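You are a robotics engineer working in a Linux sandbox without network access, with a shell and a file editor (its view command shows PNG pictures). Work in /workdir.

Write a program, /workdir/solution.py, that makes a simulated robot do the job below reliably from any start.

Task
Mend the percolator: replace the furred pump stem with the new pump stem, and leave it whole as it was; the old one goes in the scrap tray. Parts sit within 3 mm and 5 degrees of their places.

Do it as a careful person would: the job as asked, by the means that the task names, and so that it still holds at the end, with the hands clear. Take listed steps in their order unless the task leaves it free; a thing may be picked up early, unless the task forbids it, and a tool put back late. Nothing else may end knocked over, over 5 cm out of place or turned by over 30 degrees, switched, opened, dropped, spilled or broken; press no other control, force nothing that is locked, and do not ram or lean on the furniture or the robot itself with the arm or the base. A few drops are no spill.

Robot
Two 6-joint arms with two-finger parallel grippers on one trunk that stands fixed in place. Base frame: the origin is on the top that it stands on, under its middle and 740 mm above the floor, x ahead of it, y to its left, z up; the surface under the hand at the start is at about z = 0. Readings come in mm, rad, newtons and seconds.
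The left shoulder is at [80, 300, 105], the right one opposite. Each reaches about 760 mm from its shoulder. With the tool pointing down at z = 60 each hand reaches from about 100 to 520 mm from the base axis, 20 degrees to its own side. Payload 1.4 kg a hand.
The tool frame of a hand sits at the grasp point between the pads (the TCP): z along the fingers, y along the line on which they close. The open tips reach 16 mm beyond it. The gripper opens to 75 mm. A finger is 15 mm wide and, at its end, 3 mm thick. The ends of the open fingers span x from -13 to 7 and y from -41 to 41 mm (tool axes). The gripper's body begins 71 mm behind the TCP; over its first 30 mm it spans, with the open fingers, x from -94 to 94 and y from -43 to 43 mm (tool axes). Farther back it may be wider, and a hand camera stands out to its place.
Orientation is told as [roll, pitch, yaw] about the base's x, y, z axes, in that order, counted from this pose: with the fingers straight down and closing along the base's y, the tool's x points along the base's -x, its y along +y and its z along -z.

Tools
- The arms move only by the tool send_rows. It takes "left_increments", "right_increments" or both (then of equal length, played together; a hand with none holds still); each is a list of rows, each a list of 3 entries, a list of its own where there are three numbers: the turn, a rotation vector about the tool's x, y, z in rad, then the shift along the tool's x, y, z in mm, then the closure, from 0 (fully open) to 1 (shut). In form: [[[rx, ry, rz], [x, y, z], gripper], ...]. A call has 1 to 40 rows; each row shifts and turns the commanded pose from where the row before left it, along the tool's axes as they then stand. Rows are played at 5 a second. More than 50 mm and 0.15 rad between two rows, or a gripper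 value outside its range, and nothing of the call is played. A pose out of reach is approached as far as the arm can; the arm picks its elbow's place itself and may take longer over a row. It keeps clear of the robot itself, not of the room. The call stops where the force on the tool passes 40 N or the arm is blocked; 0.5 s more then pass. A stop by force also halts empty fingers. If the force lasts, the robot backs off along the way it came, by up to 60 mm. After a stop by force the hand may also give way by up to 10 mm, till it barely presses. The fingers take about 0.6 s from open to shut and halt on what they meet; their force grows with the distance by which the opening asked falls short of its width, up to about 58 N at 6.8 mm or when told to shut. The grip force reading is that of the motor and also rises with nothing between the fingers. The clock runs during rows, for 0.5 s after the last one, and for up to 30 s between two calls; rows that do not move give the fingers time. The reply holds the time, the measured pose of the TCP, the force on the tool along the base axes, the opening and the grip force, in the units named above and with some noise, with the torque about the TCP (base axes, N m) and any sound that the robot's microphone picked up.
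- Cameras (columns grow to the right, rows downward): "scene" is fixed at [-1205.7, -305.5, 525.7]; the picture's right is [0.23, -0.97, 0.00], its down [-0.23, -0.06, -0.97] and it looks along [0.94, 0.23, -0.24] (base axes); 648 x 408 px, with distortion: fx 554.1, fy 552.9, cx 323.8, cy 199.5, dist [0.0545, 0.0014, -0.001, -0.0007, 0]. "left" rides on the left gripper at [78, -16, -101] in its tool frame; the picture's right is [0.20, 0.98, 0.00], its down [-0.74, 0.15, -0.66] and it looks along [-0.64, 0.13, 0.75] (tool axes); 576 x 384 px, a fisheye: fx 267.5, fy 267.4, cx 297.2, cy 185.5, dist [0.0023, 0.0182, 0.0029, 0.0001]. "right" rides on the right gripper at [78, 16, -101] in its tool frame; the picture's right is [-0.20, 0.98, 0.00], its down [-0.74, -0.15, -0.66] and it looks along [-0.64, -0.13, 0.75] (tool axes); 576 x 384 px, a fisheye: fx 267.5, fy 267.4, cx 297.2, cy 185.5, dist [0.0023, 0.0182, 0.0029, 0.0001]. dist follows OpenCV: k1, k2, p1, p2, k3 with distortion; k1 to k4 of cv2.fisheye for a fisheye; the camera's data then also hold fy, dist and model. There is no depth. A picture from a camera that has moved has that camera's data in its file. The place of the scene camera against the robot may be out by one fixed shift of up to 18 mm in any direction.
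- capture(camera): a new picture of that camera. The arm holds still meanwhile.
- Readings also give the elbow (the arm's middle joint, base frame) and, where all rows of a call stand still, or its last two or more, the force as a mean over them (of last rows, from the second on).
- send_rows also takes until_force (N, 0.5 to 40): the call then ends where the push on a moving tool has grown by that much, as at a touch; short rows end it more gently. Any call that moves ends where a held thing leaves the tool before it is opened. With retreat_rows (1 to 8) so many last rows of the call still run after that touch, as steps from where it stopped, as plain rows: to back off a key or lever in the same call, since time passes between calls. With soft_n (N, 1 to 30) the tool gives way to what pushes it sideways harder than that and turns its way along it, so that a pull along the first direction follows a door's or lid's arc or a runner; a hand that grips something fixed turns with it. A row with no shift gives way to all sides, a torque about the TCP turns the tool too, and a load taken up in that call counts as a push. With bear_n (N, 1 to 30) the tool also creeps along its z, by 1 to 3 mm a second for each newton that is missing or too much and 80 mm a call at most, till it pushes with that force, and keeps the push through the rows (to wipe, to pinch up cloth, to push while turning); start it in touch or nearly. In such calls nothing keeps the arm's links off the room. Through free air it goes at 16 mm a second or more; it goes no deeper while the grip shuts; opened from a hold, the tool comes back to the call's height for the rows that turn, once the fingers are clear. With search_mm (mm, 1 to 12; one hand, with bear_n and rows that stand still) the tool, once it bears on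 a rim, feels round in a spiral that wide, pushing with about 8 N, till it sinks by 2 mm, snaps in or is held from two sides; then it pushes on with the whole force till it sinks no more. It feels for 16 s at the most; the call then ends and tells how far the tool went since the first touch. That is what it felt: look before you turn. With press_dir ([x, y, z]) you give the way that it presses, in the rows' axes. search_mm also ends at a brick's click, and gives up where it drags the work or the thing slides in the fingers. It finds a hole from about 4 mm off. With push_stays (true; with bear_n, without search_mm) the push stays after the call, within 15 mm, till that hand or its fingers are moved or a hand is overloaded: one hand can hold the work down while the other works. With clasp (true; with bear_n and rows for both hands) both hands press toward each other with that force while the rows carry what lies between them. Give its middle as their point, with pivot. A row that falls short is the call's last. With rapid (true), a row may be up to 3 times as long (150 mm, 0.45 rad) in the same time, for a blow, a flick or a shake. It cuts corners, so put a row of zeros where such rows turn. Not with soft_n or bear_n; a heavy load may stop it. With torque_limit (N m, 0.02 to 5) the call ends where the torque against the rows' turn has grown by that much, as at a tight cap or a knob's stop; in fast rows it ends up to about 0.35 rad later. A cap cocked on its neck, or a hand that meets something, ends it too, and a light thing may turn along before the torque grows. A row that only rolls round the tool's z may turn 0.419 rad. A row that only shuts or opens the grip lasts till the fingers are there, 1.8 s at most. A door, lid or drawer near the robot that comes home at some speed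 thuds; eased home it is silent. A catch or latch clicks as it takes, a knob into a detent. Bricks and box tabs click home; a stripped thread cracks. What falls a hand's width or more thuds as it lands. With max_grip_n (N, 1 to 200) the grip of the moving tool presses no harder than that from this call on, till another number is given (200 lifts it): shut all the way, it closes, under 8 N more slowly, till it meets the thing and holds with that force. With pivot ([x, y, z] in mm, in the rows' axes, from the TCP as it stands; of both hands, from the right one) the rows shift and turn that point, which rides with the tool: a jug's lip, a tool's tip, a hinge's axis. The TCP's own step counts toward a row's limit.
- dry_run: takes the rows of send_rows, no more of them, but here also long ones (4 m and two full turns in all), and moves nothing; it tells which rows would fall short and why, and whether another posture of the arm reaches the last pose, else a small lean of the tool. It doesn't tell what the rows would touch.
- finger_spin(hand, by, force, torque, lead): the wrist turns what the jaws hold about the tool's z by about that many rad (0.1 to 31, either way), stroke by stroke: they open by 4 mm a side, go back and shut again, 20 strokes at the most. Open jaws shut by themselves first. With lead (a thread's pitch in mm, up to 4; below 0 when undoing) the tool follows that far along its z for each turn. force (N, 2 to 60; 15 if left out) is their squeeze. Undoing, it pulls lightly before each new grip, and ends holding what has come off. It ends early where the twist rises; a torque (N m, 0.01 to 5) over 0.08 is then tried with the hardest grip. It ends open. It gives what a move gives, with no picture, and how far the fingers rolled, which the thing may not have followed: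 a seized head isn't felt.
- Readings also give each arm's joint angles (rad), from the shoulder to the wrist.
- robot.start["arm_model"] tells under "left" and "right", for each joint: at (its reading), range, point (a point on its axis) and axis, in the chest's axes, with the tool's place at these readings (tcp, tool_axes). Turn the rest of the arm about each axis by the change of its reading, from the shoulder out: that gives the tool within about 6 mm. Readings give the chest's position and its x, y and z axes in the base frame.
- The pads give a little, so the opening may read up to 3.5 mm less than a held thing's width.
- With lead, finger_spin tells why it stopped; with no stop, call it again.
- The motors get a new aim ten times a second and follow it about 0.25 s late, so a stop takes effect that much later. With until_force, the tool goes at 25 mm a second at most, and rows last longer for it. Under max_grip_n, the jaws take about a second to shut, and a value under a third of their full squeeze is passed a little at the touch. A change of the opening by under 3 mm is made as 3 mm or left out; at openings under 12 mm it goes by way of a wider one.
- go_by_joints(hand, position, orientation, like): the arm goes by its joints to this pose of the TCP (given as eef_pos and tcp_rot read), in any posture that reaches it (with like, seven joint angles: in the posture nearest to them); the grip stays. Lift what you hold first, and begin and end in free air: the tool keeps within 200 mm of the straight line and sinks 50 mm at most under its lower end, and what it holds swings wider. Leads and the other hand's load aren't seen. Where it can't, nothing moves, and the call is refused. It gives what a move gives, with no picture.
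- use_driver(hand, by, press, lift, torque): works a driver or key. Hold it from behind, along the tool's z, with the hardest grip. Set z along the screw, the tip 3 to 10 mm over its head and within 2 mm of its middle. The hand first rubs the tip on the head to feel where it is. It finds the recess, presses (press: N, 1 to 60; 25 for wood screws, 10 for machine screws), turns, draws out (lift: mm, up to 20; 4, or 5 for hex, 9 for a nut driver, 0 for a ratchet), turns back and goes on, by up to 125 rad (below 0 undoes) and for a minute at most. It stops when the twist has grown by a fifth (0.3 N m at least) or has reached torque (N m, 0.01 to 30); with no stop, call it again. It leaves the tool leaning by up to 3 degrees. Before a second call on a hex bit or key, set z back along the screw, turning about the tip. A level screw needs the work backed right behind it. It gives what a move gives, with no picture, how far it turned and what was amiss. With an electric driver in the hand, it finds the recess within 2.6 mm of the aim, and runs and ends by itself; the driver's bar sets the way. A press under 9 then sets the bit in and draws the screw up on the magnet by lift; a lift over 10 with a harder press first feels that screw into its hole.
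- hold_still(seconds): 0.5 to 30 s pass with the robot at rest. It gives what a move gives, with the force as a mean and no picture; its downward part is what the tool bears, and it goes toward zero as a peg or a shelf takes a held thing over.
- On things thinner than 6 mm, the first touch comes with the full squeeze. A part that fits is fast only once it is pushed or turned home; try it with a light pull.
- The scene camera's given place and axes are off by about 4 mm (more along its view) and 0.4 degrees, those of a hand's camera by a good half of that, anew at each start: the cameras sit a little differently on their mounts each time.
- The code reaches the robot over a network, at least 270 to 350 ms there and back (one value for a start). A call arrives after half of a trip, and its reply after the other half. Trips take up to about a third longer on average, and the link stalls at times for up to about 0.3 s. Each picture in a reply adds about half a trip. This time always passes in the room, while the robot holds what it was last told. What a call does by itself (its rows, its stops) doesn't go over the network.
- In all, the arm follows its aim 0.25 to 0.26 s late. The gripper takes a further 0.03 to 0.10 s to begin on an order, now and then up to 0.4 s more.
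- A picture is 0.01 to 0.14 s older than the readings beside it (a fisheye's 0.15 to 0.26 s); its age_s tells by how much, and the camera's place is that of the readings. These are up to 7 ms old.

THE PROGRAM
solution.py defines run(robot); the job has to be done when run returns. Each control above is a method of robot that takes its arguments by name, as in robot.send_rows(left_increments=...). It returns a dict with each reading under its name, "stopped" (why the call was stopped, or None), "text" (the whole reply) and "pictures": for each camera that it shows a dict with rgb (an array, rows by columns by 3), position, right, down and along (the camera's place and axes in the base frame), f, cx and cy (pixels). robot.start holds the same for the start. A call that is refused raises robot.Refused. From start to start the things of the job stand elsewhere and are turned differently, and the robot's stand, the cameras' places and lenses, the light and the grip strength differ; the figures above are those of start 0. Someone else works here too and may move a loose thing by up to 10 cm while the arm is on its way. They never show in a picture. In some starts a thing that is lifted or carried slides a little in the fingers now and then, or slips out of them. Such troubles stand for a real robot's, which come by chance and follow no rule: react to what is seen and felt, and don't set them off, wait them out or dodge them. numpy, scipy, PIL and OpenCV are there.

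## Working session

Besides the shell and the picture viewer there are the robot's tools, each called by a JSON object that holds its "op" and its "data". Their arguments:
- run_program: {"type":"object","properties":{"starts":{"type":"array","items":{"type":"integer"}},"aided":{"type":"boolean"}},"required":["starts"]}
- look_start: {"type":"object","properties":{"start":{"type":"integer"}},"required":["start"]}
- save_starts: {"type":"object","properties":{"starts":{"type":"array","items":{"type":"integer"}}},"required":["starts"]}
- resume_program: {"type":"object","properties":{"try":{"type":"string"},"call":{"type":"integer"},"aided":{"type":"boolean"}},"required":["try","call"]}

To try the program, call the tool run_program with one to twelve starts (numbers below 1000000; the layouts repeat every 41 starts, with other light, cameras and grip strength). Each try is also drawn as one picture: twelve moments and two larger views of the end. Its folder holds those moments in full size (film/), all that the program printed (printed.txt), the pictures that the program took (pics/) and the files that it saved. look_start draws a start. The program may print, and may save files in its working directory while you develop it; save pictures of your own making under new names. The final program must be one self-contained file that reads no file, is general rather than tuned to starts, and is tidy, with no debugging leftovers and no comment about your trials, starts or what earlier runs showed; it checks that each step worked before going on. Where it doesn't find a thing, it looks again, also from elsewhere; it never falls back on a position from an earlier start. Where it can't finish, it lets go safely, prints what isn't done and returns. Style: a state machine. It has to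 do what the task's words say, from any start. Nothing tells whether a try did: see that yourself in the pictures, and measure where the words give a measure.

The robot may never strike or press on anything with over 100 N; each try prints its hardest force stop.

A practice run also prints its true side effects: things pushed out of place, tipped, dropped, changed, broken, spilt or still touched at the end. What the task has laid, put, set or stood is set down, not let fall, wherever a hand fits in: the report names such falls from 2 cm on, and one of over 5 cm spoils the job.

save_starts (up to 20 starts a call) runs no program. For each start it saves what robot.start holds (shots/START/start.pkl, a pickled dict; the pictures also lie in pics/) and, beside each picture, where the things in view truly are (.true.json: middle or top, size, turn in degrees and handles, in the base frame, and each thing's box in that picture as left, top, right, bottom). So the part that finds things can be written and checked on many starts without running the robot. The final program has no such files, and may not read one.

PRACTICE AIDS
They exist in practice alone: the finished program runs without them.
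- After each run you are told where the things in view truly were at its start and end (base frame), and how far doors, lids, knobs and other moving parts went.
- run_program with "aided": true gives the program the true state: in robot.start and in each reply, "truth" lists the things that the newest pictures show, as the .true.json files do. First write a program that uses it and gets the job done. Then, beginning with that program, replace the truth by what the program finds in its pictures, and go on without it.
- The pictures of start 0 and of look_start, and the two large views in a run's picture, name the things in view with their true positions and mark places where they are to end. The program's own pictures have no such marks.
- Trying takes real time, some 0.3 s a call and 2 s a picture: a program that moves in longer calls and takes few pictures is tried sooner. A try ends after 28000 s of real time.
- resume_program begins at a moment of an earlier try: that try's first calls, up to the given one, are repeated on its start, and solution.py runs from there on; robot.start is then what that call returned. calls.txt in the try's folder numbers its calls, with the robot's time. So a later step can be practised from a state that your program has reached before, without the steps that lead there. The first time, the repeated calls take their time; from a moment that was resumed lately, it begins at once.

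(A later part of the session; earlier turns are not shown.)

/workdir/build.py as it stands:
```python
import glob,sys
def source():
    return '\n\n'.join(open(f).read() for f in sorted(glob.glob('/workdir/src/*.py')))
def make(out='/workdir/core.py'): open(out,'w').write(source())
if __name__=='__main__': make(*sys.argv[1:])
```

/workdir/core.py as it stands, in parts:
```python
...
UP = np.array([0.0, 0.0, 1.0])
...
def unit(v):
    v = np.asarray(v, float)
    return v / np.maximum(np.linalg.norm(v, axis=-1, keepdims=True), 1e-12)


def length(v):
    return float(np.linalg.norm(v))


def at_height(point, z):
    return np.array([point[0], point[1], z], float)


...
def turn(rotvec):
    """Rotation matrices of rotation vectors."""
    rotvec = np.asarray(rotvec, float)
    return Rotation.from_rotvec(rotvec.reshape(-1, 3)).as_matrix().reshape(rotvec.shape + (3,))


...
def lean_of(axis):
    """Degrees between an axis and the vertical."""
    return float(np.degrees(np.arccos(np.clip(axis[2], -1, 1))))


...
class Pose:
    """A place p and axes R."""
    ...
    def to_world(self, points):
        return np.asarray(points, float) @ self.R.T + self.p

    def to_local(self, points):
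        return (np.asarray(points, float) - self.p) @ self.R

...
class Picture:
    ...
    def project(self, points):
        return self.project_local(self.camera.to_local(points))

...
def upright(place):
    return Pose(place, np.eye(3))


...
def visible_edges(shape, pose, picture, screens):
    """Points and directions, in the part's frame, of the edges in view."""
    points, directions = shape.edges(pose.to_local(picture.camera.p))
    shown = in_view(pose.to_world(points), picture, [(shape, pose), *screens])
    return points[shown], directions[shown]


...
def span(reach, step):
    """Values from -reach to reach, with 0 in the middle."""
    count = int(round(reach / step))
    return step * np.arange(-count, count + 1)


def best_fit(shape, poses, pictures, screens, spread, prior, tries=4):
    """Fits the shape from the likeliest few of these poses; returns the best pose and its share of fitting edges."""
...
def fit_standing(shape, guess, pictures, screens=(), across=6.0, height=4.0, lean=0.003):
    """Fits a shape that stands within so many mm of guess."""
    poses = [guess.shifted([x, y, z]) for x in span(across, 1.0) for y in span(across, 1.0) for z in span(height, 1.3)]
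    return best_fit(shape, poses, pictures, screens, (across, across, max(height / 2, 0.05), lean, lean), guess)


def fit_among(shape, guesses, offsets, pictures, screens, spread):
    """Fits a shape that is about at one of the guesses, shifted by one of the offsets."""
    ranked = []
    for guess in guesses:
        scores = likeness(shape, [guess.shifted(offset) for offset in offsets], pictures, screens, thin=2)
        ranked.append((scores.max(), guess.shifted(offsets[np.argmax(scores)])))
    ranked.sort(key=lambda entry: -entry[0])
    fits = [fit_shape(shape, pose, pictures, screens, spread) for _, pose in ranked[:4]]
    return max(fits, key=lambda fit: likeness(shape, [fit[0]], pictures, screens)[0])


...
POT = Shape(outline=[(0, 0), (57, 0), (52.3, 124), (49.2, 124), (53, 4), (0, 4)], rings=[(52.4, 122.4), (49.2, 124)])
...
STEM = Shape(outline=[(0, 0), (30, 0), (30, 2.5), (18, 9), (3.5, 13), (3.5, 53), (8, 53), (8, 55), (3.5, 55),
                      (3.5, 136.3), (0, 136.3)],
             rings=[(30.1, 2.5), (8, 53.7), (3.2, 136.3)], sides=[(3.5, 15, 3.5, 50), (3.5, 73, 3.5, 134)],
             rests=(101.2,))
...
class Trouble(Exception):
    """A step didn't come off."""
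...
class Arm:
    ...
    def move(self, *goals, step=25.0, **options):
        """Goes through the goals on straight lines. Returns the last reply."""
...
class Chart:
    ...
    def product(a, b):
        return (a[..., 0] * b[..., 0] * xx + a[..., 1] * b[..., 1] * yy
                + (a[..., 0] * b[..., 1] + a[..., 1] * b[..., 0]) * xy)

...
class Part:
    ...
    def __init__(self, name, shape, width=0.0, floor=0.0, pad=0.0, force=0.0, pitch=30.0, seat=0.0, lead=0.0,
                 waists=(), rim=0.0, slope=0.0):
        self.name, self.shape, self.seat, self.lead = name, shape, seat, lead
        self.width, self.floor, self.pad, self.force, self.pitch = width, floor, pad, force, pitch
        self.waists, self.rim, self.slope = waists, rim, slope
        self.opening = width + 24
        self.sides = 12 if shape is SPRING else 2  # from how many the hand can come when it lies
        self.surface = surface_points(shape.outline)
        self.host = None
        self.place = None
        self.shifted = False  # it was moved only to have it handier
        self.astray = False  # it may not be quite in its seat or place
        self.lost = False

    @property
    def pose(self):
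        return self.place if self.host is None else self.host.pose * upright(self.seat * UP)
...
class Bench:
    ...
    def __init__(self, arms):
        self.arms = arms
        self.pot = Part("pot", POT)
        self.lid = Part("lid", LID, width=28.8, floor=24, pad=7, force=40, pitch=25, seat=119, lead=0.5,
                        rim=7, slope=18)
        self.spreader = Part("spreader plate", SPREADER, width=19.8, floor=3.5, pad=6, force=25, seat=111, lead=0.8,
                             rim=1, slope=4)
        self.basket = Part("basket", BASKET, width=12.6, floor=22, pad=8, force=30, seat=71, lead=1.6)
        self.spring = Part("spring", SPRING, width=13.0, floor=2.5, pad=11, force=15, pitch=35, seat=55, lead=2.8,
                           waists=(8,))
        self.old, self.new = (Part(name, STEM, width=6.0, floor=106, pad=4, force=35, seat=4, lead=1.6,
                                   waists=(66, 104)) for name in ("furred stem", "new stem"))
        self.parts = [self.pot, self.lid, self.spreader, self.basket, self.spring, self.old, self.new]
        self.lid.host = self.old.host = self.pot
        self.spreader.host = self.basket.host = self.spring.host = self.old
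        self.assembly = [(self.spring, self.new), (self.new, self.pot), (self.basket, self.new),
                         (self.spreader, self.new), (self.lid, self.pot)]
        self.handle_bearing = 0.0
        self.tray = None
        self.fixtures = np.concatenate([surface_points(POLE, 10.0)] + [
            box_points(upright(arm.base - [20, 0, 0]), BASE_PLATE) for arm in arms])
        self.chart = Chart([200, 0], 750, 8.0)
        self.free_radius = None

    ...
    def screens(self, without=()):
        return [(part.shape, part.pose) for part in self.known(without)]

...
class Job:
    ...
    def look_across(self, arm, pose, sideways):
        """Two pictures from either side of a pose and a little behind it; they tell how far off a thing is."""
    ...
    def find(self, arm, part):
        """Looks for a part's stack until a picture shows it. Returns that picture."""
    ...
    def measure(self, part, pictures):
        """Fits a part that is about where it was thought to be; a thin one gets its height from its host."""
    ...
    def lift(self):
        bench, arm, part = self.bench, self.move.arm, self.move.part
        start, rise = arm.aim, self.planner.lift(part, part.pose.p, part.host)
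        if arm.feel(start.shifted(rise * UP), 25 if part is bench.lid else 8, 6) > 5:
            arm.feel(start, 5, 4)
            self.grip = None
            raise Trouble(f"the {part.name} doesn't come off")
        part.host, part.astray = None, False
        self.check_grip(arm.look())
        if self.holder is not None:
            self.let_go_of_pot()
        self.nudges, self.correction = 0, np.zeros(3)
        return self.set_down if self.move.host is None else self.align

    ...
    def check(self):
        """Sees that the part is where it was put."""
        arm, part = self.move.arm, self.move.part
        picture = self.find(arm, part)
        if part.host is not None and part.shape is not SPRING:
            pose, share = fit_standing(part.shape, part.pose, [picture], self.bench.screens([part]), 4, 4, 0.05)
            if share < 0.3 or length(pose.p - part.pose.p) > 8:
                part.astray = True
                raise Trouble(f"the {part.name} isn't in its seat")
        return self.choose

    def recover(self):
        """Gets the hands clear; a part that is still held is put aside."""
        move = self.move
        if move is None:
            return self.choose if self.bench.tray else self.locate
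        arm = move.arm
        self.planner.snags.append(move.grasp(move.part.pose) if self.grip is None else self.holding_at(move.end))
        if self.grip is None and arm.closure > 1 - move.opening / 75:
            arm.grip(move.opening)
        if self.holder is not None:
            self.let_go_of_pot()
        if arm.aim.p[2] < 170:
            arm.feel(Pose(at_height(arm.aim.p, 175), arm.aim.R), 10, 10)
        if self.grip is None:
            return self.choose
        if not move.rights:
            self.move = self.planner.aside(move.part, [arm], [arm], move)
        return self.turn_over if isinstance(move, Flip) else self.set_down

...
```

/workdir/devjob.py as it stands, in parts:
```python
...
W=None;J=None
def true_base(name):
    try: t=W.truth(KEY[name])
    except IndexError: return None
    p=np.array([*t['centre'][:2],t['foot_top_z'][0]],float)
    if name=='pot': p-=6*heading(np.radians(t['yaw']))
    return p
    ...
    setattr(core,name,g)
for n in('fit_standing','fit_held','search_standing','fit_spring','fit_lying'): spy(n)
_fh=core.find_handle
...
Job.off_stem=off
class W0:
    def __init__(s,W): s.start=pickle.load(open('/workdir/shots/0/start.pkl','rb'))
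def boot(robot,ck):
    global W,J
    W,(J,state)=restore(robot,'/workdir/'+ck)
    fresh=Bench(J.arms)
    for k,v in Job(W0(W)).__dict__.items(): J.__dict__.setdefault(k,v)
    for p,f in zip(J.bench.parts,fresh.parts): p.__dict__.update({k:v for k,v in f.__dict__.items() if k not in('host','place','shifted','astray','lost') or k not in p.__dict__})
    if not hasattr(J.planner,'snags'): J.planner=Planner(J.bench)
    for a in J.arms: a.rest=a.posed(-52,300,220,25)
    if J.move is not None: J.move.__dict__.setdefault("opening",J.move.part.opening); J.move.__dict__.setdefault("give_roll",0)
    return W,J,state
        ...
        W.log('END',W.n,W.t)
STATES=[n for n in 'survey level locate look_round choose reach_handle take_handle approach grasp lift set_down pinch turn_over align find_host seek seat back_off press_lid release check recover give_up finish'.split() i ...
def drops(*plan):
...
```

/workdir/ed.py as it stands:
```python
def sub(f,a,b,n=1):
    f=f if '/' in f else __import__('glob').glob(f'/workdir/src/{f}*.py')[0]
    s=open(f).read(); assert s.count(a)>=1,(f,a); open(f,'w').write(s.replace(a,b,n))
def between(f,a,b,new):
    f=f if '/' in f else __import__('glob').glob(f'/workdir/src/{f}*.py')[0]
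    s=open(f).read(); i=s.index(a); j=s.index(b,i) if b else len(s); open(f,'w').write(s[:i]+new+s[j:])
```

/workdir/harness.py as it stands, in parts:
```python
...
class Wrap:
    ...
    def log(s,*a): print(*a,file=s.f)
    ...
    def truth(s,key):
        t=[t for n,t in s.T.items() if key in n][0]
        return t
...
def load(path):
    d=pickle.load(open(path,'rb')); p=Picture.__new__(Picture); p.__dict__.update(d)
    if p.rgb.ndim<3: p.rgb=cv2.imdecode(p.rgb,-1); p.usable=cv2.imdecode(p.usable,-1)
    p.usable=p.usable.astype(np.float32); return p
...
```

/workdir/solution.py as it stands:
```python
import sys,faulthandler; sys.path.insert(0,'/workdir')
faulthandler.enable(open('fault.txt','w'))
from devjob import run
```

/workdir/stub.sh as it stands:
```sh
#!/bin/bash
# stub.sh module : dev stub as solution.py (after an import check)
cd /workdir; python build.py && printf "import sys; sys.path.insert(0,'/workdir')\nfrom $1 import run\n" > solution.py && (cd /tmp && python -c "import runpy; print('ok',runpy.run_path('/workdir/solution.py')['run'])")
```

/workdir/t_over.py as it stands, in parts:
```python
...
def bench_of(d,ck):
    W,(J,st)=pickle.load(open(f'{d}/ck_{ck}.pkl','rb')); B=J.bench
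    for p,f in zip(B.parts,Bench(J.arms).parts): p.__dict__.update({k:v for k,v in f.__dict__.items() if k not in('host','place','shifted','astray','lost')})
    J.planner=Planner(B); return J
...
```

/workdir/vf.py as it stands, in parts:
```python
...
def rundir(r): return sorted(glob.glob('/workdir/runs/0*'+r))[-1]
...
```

```bash
cd /workdir && cat > e_tmp.py <<'E'
from ed import *
sub('25','''def fit_among(''','''def fit_leaning(shape, guess, pictures, screens):
    """Fits a tall shape whose base is about at guess, and which may lean by some degrees."""
    shifts, leans = span(5, 2.5), span(0.09, 0.015)
    poses = [guess * Pose([x, y, 0], turn([a, b, 0])) for x, y, a, b in itertools.product(shifts, shifts, leans, leans)]
    return best_fit(shape, poses, pictures, screens, (4, 4, 2, 0.08, 0.08), guess)


def fit_among(''')
sub('50','''        self.lost = False

''','''        self.lost = False
        self.correction = np.zeros(3)  # what a failed try has taught about the aim at its seat

''')
sub('50','seat=4, lead=1.6,','seat=4, lead=1.2,')
sub('60','''        self.nudges, self.correction = 0, np.zeros(3)
''','''        self.nudges, self.correction = 0, part.correction
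''')
sub('60','''        picture = self.find(arm, part)
        if part.host is not None and part.shape is not SPRING:
''','''        picture = self.find(arm, part)
        if part.host is not None and part.shape is STEM:
            return self.check_lean
        if part.host is not None and part.shape is not SPRING:
''')
sub('60','''    def recover(self):''','''    def check_lean(self):
        """Sees that the stem stands in the well of the pot's floor. On the well's rim it leans the way it has to go."""
        bench, arm, stem = self.bench, self.move.arm, self.move.part
        pictures = self.look_across(arm, arm.aim, 60)
        seat = self.measure(bench.pot, pictures) * upright(stem.seat * UP)
        pose, share = fit_leaning(STEM, seat, pictures, bench.screens([stem]))
        axis = pose.R[:, 2] @ seat.R
        if share < 0.3 or lean_of(axis) > 2.4:
            stem.astray = True
            stem.correction = stem.correction + 3 * unit(at_height(axis, 0)) * (share > FOUND)
            raise Trouble(f"the {stem.name} isn't in its seat")
        return self.choose

    def recover(self):''')
sub('/workdir/devjob.py',"release check recover","release check check_lean recover")
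sub('/workdir/devjob.py',"'fit_spring','fit_lying')","'fit_spring','fit_lying','fit_leaning')")
sub('/workdir/devjob.py',"'shifted','astray','lost') or","'shifted','astray','lost','correction') or")
E
python e_tmp.py; ./stub.sh devjob; for s in 84 85 104 111 107; do echo $s $(grep -B25 "REL new" runs/045_start$s/log.txt | grep "== align" | tail -1) $(grep "approach.*new stem -> pot" runs/045_start$s/log.txt) $(grep "REL new" runs/045_start$s/log.txt); done
```

```text
ok <function run at 0x7f09c6d3c4a0>
84 == align call 196 == approach call 187 left new stem -> pot pitch 35 swings [0. 0.] REL new out 2.7 side 0.3 pitch 35 nudge 0
85 == align call 171 == approach call 157 left new stem -> pot pitch 35 swings [0. 0.] REL new out 4.3 side -0.3 pitch 35 nudge 0
104 == align call 176 == approach call 163 left new stem -> pot pitch 35 swings [0. 0.] REL new out 2.5 side 2.7 pitch 35 nudge 0
111 == align call 176 == approach call 163 left new stem -> pot pitch 35 swings [0. 0.] REL new out 3.8 side 3.0 pitch 35 nudge 0
107 == align call 170 == approach call 160 left new stem -> pot pitch 35 swings [0. 0.] REL new out 4.1 side -0.4 pitch 35 nudge 0
```

```bash
cd /workdir && echo '{"ck":"runs/045_start85/ck_171.pkl","stop":1,"do":"J.correction=3.5*heading(J.move.arm.outward(J.bench.pot.pose.p))"}' > conf.json
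```

```text
(no output)
```

{"op": "resume_program", "data": {"try": "045_start85", "call": 171, "aided": true}}

```text
start 85: the program ran to its end; ended at 479 s after 42 calls; force stops 0; side effects: none; picture: runs/061_start85/film.png
truly, at the start (base frame, mm): percolator pot middle [314.0, 126.0, 63.0], turned -46.0 degrees; new pump stem middle [395.0, -69.0, 69.0], turned -128.0 degrees; percolator lid middle [309.0, 130.0, 143.0], turned -46.0 degrees; perc scrap top [311.0, -226.0, 4.0], turned -179.0 degrees; scrap tray middle [311.0, -226.0, 14.0], turned -179.0 degrees; coffee can middle [670.0, -450.0, 70.0], turned -100.0 degrees; percolator leaflet middle [637.0, 30.0, 133.0], turned -94.0 degrees
truly, at the end (base frame, mm): percolator pot middle [315.0, 128.0, 63.0], turned -43.0 degrees; new pump stem middle [312.0, 132.0, 73.0], turned -113.0 degrees; grounds basket middle [312.0, 132.0, 95.0], turned -44.0 degrees; spreader plate middle [398.0, 483.0, 8.0], turned 16.0 degrees; furred pump stem middle [201.0, -55.0, 69.0], turned -78.0 degrees; perc scrap top [311.0, -226.0, 4.0], turned -179.0 degrees; scrap tray middle [311.0, -226.0, 14.0], turned -179.0 degrees; percolator leaflet middle [637.0, 30.0, 133.0], turned -94.0 degrees
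Not done: the spreader plate isn't seated on the new stem; the lid isn't seated on the pot; the furred stem isn't in the scrap tray
```

```bash
cd /workdir && cat > sl2.sh <<'E'
#!/bin/bash
# sl2.sh RUN : states, fits, stem truth
f=$(ls -d runs/0*$1|tail -1)/log.txt
grep -E "^==|^!!|fit_|REL|short|^   T |mg|max_grip" $f | sed -E 's/^   T .*(newstem [^|]*).*/   T \1/' | cut -c1-150
E
chmod +x sl2.sh; ./sl2.sh 61_start85
```

```text
   T newstem [395.0, -68.0] [35.0, 173.0] t1 
== align call 171
   fit_held STEM [319.9 214.6 137.4] lean [-1.1  0.6] q 0.82 err [ 3.9 -1.4 -1.6] tilt 1
   fit_stan POT [310.1 134.1  -0.8] lean [ 0.8 -0.7] q 0.74 err [-0.5  2.  -0.8] tilt 0
== seat call 175
   REL new out 3.4 side -0.1 pitch 35 nudge 0
   feel short 8.0
== release call 181
== check call 183
== check_lean call 185
   fit_stan POT [309.1 133.4  -0.4] lean [ 0.6 -0.1] q 0.86 err [-1.5  1.3 -0.4] tilt 0
   fit_lean STEM [309.2 136.    1.3] lean [ 1.1 -1.5] q 0.62 err [-2.8  4.  -2.7] tilt 0
   T newstem [312.0, 132.0] [4.0, 141.0] t0 
== choose call 189
== approach call 189 left basket -> new stem pitch 30  swings [0. 0.]
== grasp call 191
   fit_stan BASKET [333.2 318.2  -1.9] lean [ 0.5 -0. ] q 0.77 err [ 0.2 -1.8 -1.9] tilt 0
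196 send l 4 {'max_grip_n': 30} t 444.1 [328.9, 319.3, 39.5] F [-0.5, -0.1, -0.9] w 12.8 30.7
== lift call 196
   fit_held BASKET [332.5 318.1  32.4] lean [0.9 0.1] q 0.92 err [-0.5 -0.9 -1.6] tilt 0
   T newstem [312.0, 132.0] [4.0, 141.0] t0 
== align call 198
   fit_held BASKET [230.1  83.  165.1] lean [ 0.  -0.4] q 0.89 err [ 2.1 -0.   0.1] tilt 1
   fit_stan POT [309.8 132.8  -0.6] lean [ 0.4 -0.1] q 0.79 err [-0.8  0.8 -0.6] tilt 0
   fit_stan STEM [311.3 131.4   3.4] lean [0.7 0. ] q 0.65 err [-0.7 -0.6 -0.6] tilt 0
== seat call 202
   REL basket out 1.2 side 1.2 pitch 30 nudge 0
   feel short 7.2
== release call 209
== check call 211
   fit_stan BASKET [312.9 131.9  74. ] lean [-0.3  1.6] q 0.63 err [ 0.9 -0.1 -1. ] tilt 0
   T newstem [312.0, 132.0] [4.0, 141.0] t0 
   T newstem [312.0, 132.0] [4.0, 141.0] t0 
```

```bash
cd /workdir && grep -n "capture" runs/061_start85/log.txt | head -8; cat > t_ln.py <<'E'
from t_over import *
import core
d=rundir(sys.argv[1]); J=bench_of(d,sys.argv[2]); B=J.bench; O=[]; B.new.host=B.pot
P=[load(f'{d}/p/{n}.pkl') for n in sys.argv[3:]]
pot,q=fit_standing(POT,B.pot.pose,P,B.screens([B.pot,B.new,B.spring]),lean=0.02); seat=pot*upright(4*UP)
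pose,q=fit_leaning(STEM,seat,P,B.screens([B.new])); print(seat.to_local(pose.p),np.degrees(pose.R[:,2]@seat.R)[:2],q,'tip',seat.to_local(pose.to_world(136*UP)))
for p in P:
    im=p.rgb[...,::-1].copy(); c=p.project(pot.p+100*UP).astype(int); k=6; im=cv2.copyMakeBorder(im,100,100,100,100,0); im=cv2.resize(im[c[1]+40:c[1]+160,c[0]+40:c[0]+160],None,fx=k,fy=k,interpolation=cv2.INTER_CUBIC)
    for u,v in p.project(pose.to_world(visible_edges(STEM,pose,p,B.screens([B.new]))[0])): cv2.circle(im,(int((u-c[0]+60.5)*k),int((v-c[1]+60.5)*k)),2,(0,0,255),-1)
    O.append(im[::-1,::-1]); print(p.camera.p)
cv2.imwrite('v/m.png',np.hstack(O))
E
python t_ln.py 61_start85 189 187 189
```

```text
5:173 capture left
7:175 capture left
24:185 capture left
28:187 capture left
30:189 capture left
38:191 capture left
42:193 capture left
49:198 capture left
[-0.1  2.6 -2.3] [ 0.5 -1.4] 0.6198347107438017 tip [  1.2  -0.7 133.7]
[182.7 290.7 264.8]
[115.  191.5 264.8]
```

View /workdir/v/m.png

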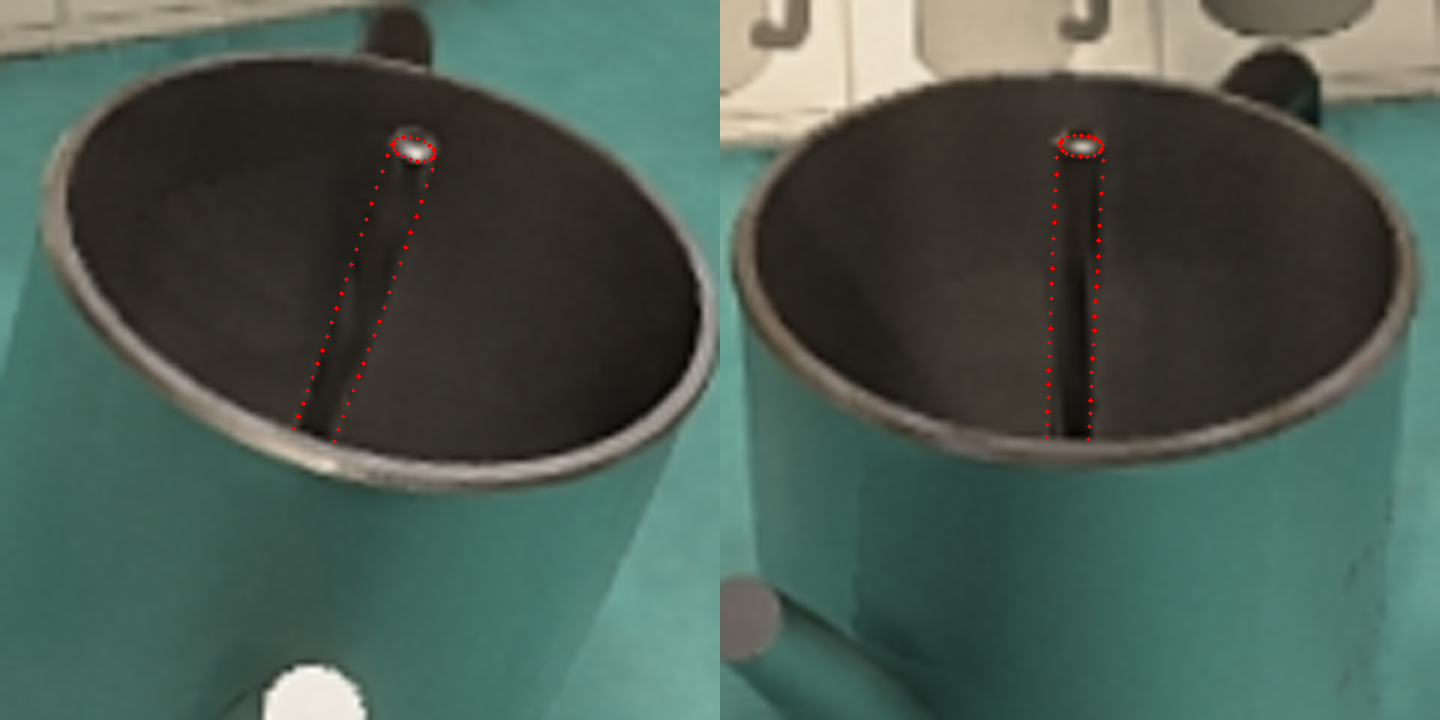

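```bash
cd /workdir && cat > e_tmp.py <<'E'
from ed import *
sub('60','''        axis = pose.R[:, 2] @ seat.R
        if share < 0.3 or lean_of(axis) > 2.4:
            stem.astray = True
            stem.correction = stem.correction + 3 * unit(at_height(axis, 0)) * (share > FOUND)
            raise Trouble(f"the {stem.name} isn't in its seat")
''','''        off = at_height(seat.to_local(pose.to_world(STEM.height * UP)), 0)
        if length(off) > 4.4:
            stem.astray, stem.correction = True, stem.correction + 3 * unit(off)
            raise Trouble(f"the {stem.name} leans in the pot")
''')
sub('60','pose, share = fit_leaning','pose, _ = fit_leaning')
sub('/workdir/devjob.py',"class W0:","""_fl=core.fit_leaning
def fl(shape,seat,P,sc):
    r=_fl(shape,seat,P,sc); r2=core.fit_standing.__closure__ and None; W.log('   TIP',seat.to_local(r[0].to_world(136*UP)),'q %.2f'%r[1],'true',W.truth('new pump')['tilt'],true_base('new stem')-true_base('pot')); return r
core.fit_leaning=fl
class W0:""")
E
python e_tmp.py; ./stub.sh devjob; sed -i 's/fit_|REL/fit_|TIP|REL/' sl2.sh; echo '{"ck":"runs/045_start85/ck_171.pkl","stop":2,"do":"J.correction=6*heading(J.move.arm.outward(J.bench.pot.pose.p))"}' > conf.json
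```

```text
ok <function run at 0x7fcadcd40540>
```

{"op": "resume_program", "data": {"try": "045_start85", "call": 171, "aided": true}}

```text
start 85: the program ran to its end; ended at 528 s after 67 calls; force stops 0; side effects: none; picture: runs/062_start85/film.png
truly, at the start (base frame, mm): percolator pot middle [314.0, 126.0, 63.0], turned -46.0 degrees; new pump stem middle [395.0, -69.0, 69.0], turned -128.0 degrees; percolator lid middle [309.0, 130.0, 143.0], turned -46.0 degrees; perc scrap top [311.0, -226.0, 4.0], turned -179.0 degrees; scrap tray middle [311.0, -226.0, 14.0], turned -179.0 degrees; coffee can middle [670.0, -450.0, 70.0], turned -100.0 degrees; percolator leaflet middle [637.0, 30.0, 133.0], turned -94.0 degrees
truly, at the end (base frame, mm): percolator pot middle [315.0, 128.0, 63.0], turned -43.0 degrees; new pump stem middle [310.0, 133.0, 73.0], turned -120.0 degrees; grounds basket middle [311.0, 133.0, 95.0], turned -45.0 degrees; spreader plate middle [311.0, 134.0, 122.0], turned -47.0 degrees; furred pump stem middle [201.0, -55.0, 69.0], turned -78.0 degrees; perc scrap top [311.0, -226.0, 4.0], turned -179.0 degrees; scrap tray middle [311.0, -226.0, 14.0], turned -179.0 degrees; percolator leaflet middle [637.0, 30.0, 133.0], turned -94.0 degrees
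Not done: the lid isn't seated on the pot; the furred stem isn't in the scrap tray
```

```bash
cd /workdir && ./sl2.sh 62_start85 | head -50; echo '{"ck":"runs/045_start111/ck_176.pkl","stop":2,"do":"J.correction=5*heading(J.move.arm.outward(J.bench.pot.pose.p)+1.2)"}' > conf.json
```

```text
   T newstem [395.0, -68.0] [35.0, 173.0] t1 
== align call 171
   fit_held STEM [319.6 214.5 136.8] lean [-2.3  1.4] q 0.80 err [ 4.6 -1.5 -2.2] tilt 2
   fit_stan POT [309.8 133.5  -1.1] lean [ 1.2 -0.4] q 0.75 err [-0.8  1.4 -1.1] tilt 0
== seat call 175
   REL new out 3.6 side -0.6 pitch 35 nudge 0
   feel short 10.9
== release call 182
== check call 184
== check_lean call 186
   fit_stan POT [309.6 133.8  -0.7] lean [ 0.6 -0.1] q 0.87 err [-1.   1.7 -0.7] tilt 0
   fit_lean STEM [312.5 136.2   1.6] lean [-0.9 -0.9] q 0.65 err [-0.5  4.2 -2.4] tilt 5
   TIP [ -0.7   0.6 134.3] q 0.65 true 5 [ 2.4 -0.1  4. ]
   T newstem [313.0, 132.0] [4.0, 146.0] t5 
== choose call 190
== approach call 190 left basket -> new stem pitch 30  swings [0. 0.]
== grasp call 192
   fit_stan BASKET [333.2 317.9  -2.1] lean [0.6 0.1] q 0.82 err [ 0.2 -2.1 -2.1] tilt 0
197 send l 4 {'max_grip_n': 30} t 444.5 [330.0, 318.9, 39.0] F [-0.4, -0.4, 0.0] w 12.8 25.8
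== lift call 197
   fit_held BASKET [331.6 318.4  32.6] lean [ 1. -0.] q 0.87 err [-0.4 -0.6 -1.4] tilt 0
   T newstem [313.0, 132.0] [4.0, 146.0] t5 
== align call 199
   fit_held BASKET [231.2  82.8 165.4] lean [ 0.1 -0.1] q 0.87 err [2.2 0.8 0.4] tilt 1
   fit_stan POT [309.2 133.1  -0.4] lean [ 0.5 -0.1] q 0.77 err [-1.4  1.  -0.4] tilt 0
   fit_stan STEM [315.7 129.6   3.6] lean [-3.   1.7] q 0.76 err [ 2.7 -2.4 -0.4] tilt 5
== seat call 203
   REL basket out 6.8 side 2.9 pitch 30 nudge 0
   feel short 7.4
== release call 210
== check call 212
   fit_stan BASKET [311.3 133.4  73.8] lean [0.1 1. ] q 0.69 err [ 0.3  0.4 -1.2] tilt 0
   T newstem [310.0, 133.0] [4.0, 141.0] t0 
== choose call 214
== approach call 214 left spreader plate -> new stem pitch 30  swings [0. 0.]
== grasp call 216
   fit_stan SPREADER [398.3 479.8  -1.4] lean [ 0.1 -0.2] q 0.87 err [ 0.3 -3.2 -1.4] tilt 0
224 send l 4 {'max_grip_n': 25} t 499.2 [396.1, 481.0, 22.3] F [-0.3, 0.4, 0.7] w 20.5 24.4
== lift call 224
   fit_held SPREADER [396.7 478.5  33.3] lean [-0.4 -0.6] q 0.79 err [-1.3 -2.5 -0.7] tilt 0
   T newstem [310.0, 133.0] [4.0, 141.0] t0 
== align call 226
   fit_held SPREADER [230.9  81.8 165.6] lean [ 1.2 -0.6] q 0.78 err [0.9 0.8 0.6] tilt 1
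   fit_stan POT [310.7 132.7  -0.8] lean [0.2 0.2] q 0.73 err [ 0.1  0.6 -0.8] tilt 0
   fit_stan STEM [309.  133.4   3.2] lean [ 0.6 -0.1] q 0.57 err [-1.   0.4 -0.8] tilt 0
== seat call 230
   REL spreader out -0.3 side 0.5 pitch 30 nudge 0
   feel short 8.1
== release call 234
== check call 236
```

{"op": "resume_program", "data": {"try": "045_start111", "call": 176, "aided": true}}

```text
start 111: the program ran to its end; ended at 421 s after 28 calls; force stops 0; side effects: none; picture: runs/063_start111/film.png
truly, at the start (base frame, mm): percolator pot middle [212.0, 21.0, 63.0], turned -67.0 degrees; new pump stem middle [365.0, 101.0, 69.0], turned -103.0 degrees; spreader plate middle [209.0, 27.0, 122.0], turned -67.0 degrees; percolator lid middle [209.0, 27.0, 143.0], turned -67.0 degrees; perc scrap top [400.0, -300.0, 4.0], turned -90.0 degrees; scrap tray middle [400.0, -300.0, 14.0], turned -90.0 degrees; percolator leaflet middle [632.0, -21.0, 133.0], turned -79.0 degrees; coffee can middle [720.0, -500.0, 70.0], turned -100.0 degrees
truly, at the end (base frame, mm): percolator pot middle [210.0, 22.0, 63.0], turned -67.0 degrees; new pump stem middle [210.0, 28.0, 73.0], turned -131.0 degrees; basket spring middle [209.0, 29.0, 67.0], turned -66.0 degrees; grounds basket middle [283.0, 277.0, 20.0], turned -2.0 degrees; spreader plate middle [402.0, 480.0, 8.0], turned 21.0 degrees; percolator lid middle [260.0, 492.0, 24.0], turned 38.0 degrees; furred pump stem middle [435.0, 219.0, 69.0], turned -17.0 degrees; perc scrap top [400.0, -300.0, 4.0], turned -90.0 degrees; scrap tray middle [400.0, -300.0, 14.0], turned -90.0 degrees
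grasp: the basket isn't where it was
Not done: the basket isn't seated on the new stem; the spreader plate isn't seated on the new stem; the lid isn't seated on the pot; the furred stem isn't in the scrap tray
```

```bash
cd /workdir && ./sl2.sh 63_start111 | head -50
```

```text
   T newstem [366.0, 99.0] [35.0, 172.0] t1 
== align call 176
   fit_held STEM [124.1  28.9 140.7] lean [-0.3  0.9] q 0.83 err [4.1 0.9 1.7] tilt 1
   fit_stan POT [205.9  34.    3.4] lean [ 0.8 -1.4] q 0.79 err [-1.7  6.5  3.4] tilt 0
== seat call 180
   REL new out 4.5 side 3.2 pitch 35 nudge 0
   feel short 4.9
== release call 189
== check call 191
== check_lean call 193
   fit_stan POT [205.6  33.3   2.7] lean [ 0.8 -0.5] q 0.88 err [-2.1  5.8  2.7] tilt 0
   fit_lean STEM [207.5  33.7   5.2] lean [0.4 0.2] q 0.73 err [-2.5  5.7  1.2] tilt 0
   TIP [  0.8   2.  134.5] q 0.73 true 0 [2.3 0.5 4. ]
   T newstem [210.0, 28.0] [4.0, 141.0] t0 
== choose call 197
== approach call 197 left basket -> new stem pitch 30  swings [0. 0.]
== grasp call 199
   fit_stan BASKET [331.7 312.4  -4.2] lean [-0.1 -0. ] q 0.09 err [48.7 35.4 -4.2] tilt 0
   fit_stan BASKET [331.9 312.2  -3.9] lean [-0.8  0.5] q 0.12 err [48.9 35.2 -3.9] tilt 0
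!!  grasp Moved("the basket isn't where it was")
   T newstem [210.0, 28.0] [4.0, 141.0] t0 
== recover call 201
   T newstem [210.0, 28.0] [4.0, 141.0] t0 
== choose call 202
== approach call 202 left basket -> new stem pitch 30  swings [-15.   0.]
   T newstem [210.0, 28.0] [4.0, 141.0] t0 
   T newstem [210.0, 28.0] [4.0, 141.0] t0 
```

```bash
cd /workdir && ls src && wc -l src/*.py && cat conf.json && grep -n "check_lean" -r src devjob.py | head
```

```text
00_head.py
10_geometry.py
20_pictures.py
25_shapes.py
26_parts.py
30_arm.py
40_room.py
45_search.py
50_bench.py
55_plan.py
60_job.py
    38 src/00_head.py
   158 src/10_geometry.py
   202 src/20_pictures.py
   225 src/25_shapes.py
    26 src/26_parts.py
   154 src/30_arm.py
   132 src/40_room.py
   244 src/45_search.py
   221 src/50_bench.py
   337 src/55_plan.py
   691 src/60_job.py
  2428 total
{"ck":"runs/045_start111/ck_176.pkl","stop":2,"do":"J.correction=5*heading(J.move.arm.outward(J.bench.pot.pose.p)+1.2)"}
src/60_job.py:633:            return self.check_lean
src/60_job.py:641:    def check_lean(self):
devjob.py:133:STATES=[n for n in 'survey level locate look_round choose reach_handle take_handle approach grasp lift set_down pinch turn_over align find_host seek seat back_off press_lid release check check_lean recover give_up finish'.split() if hasattr(Job,n)]
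```

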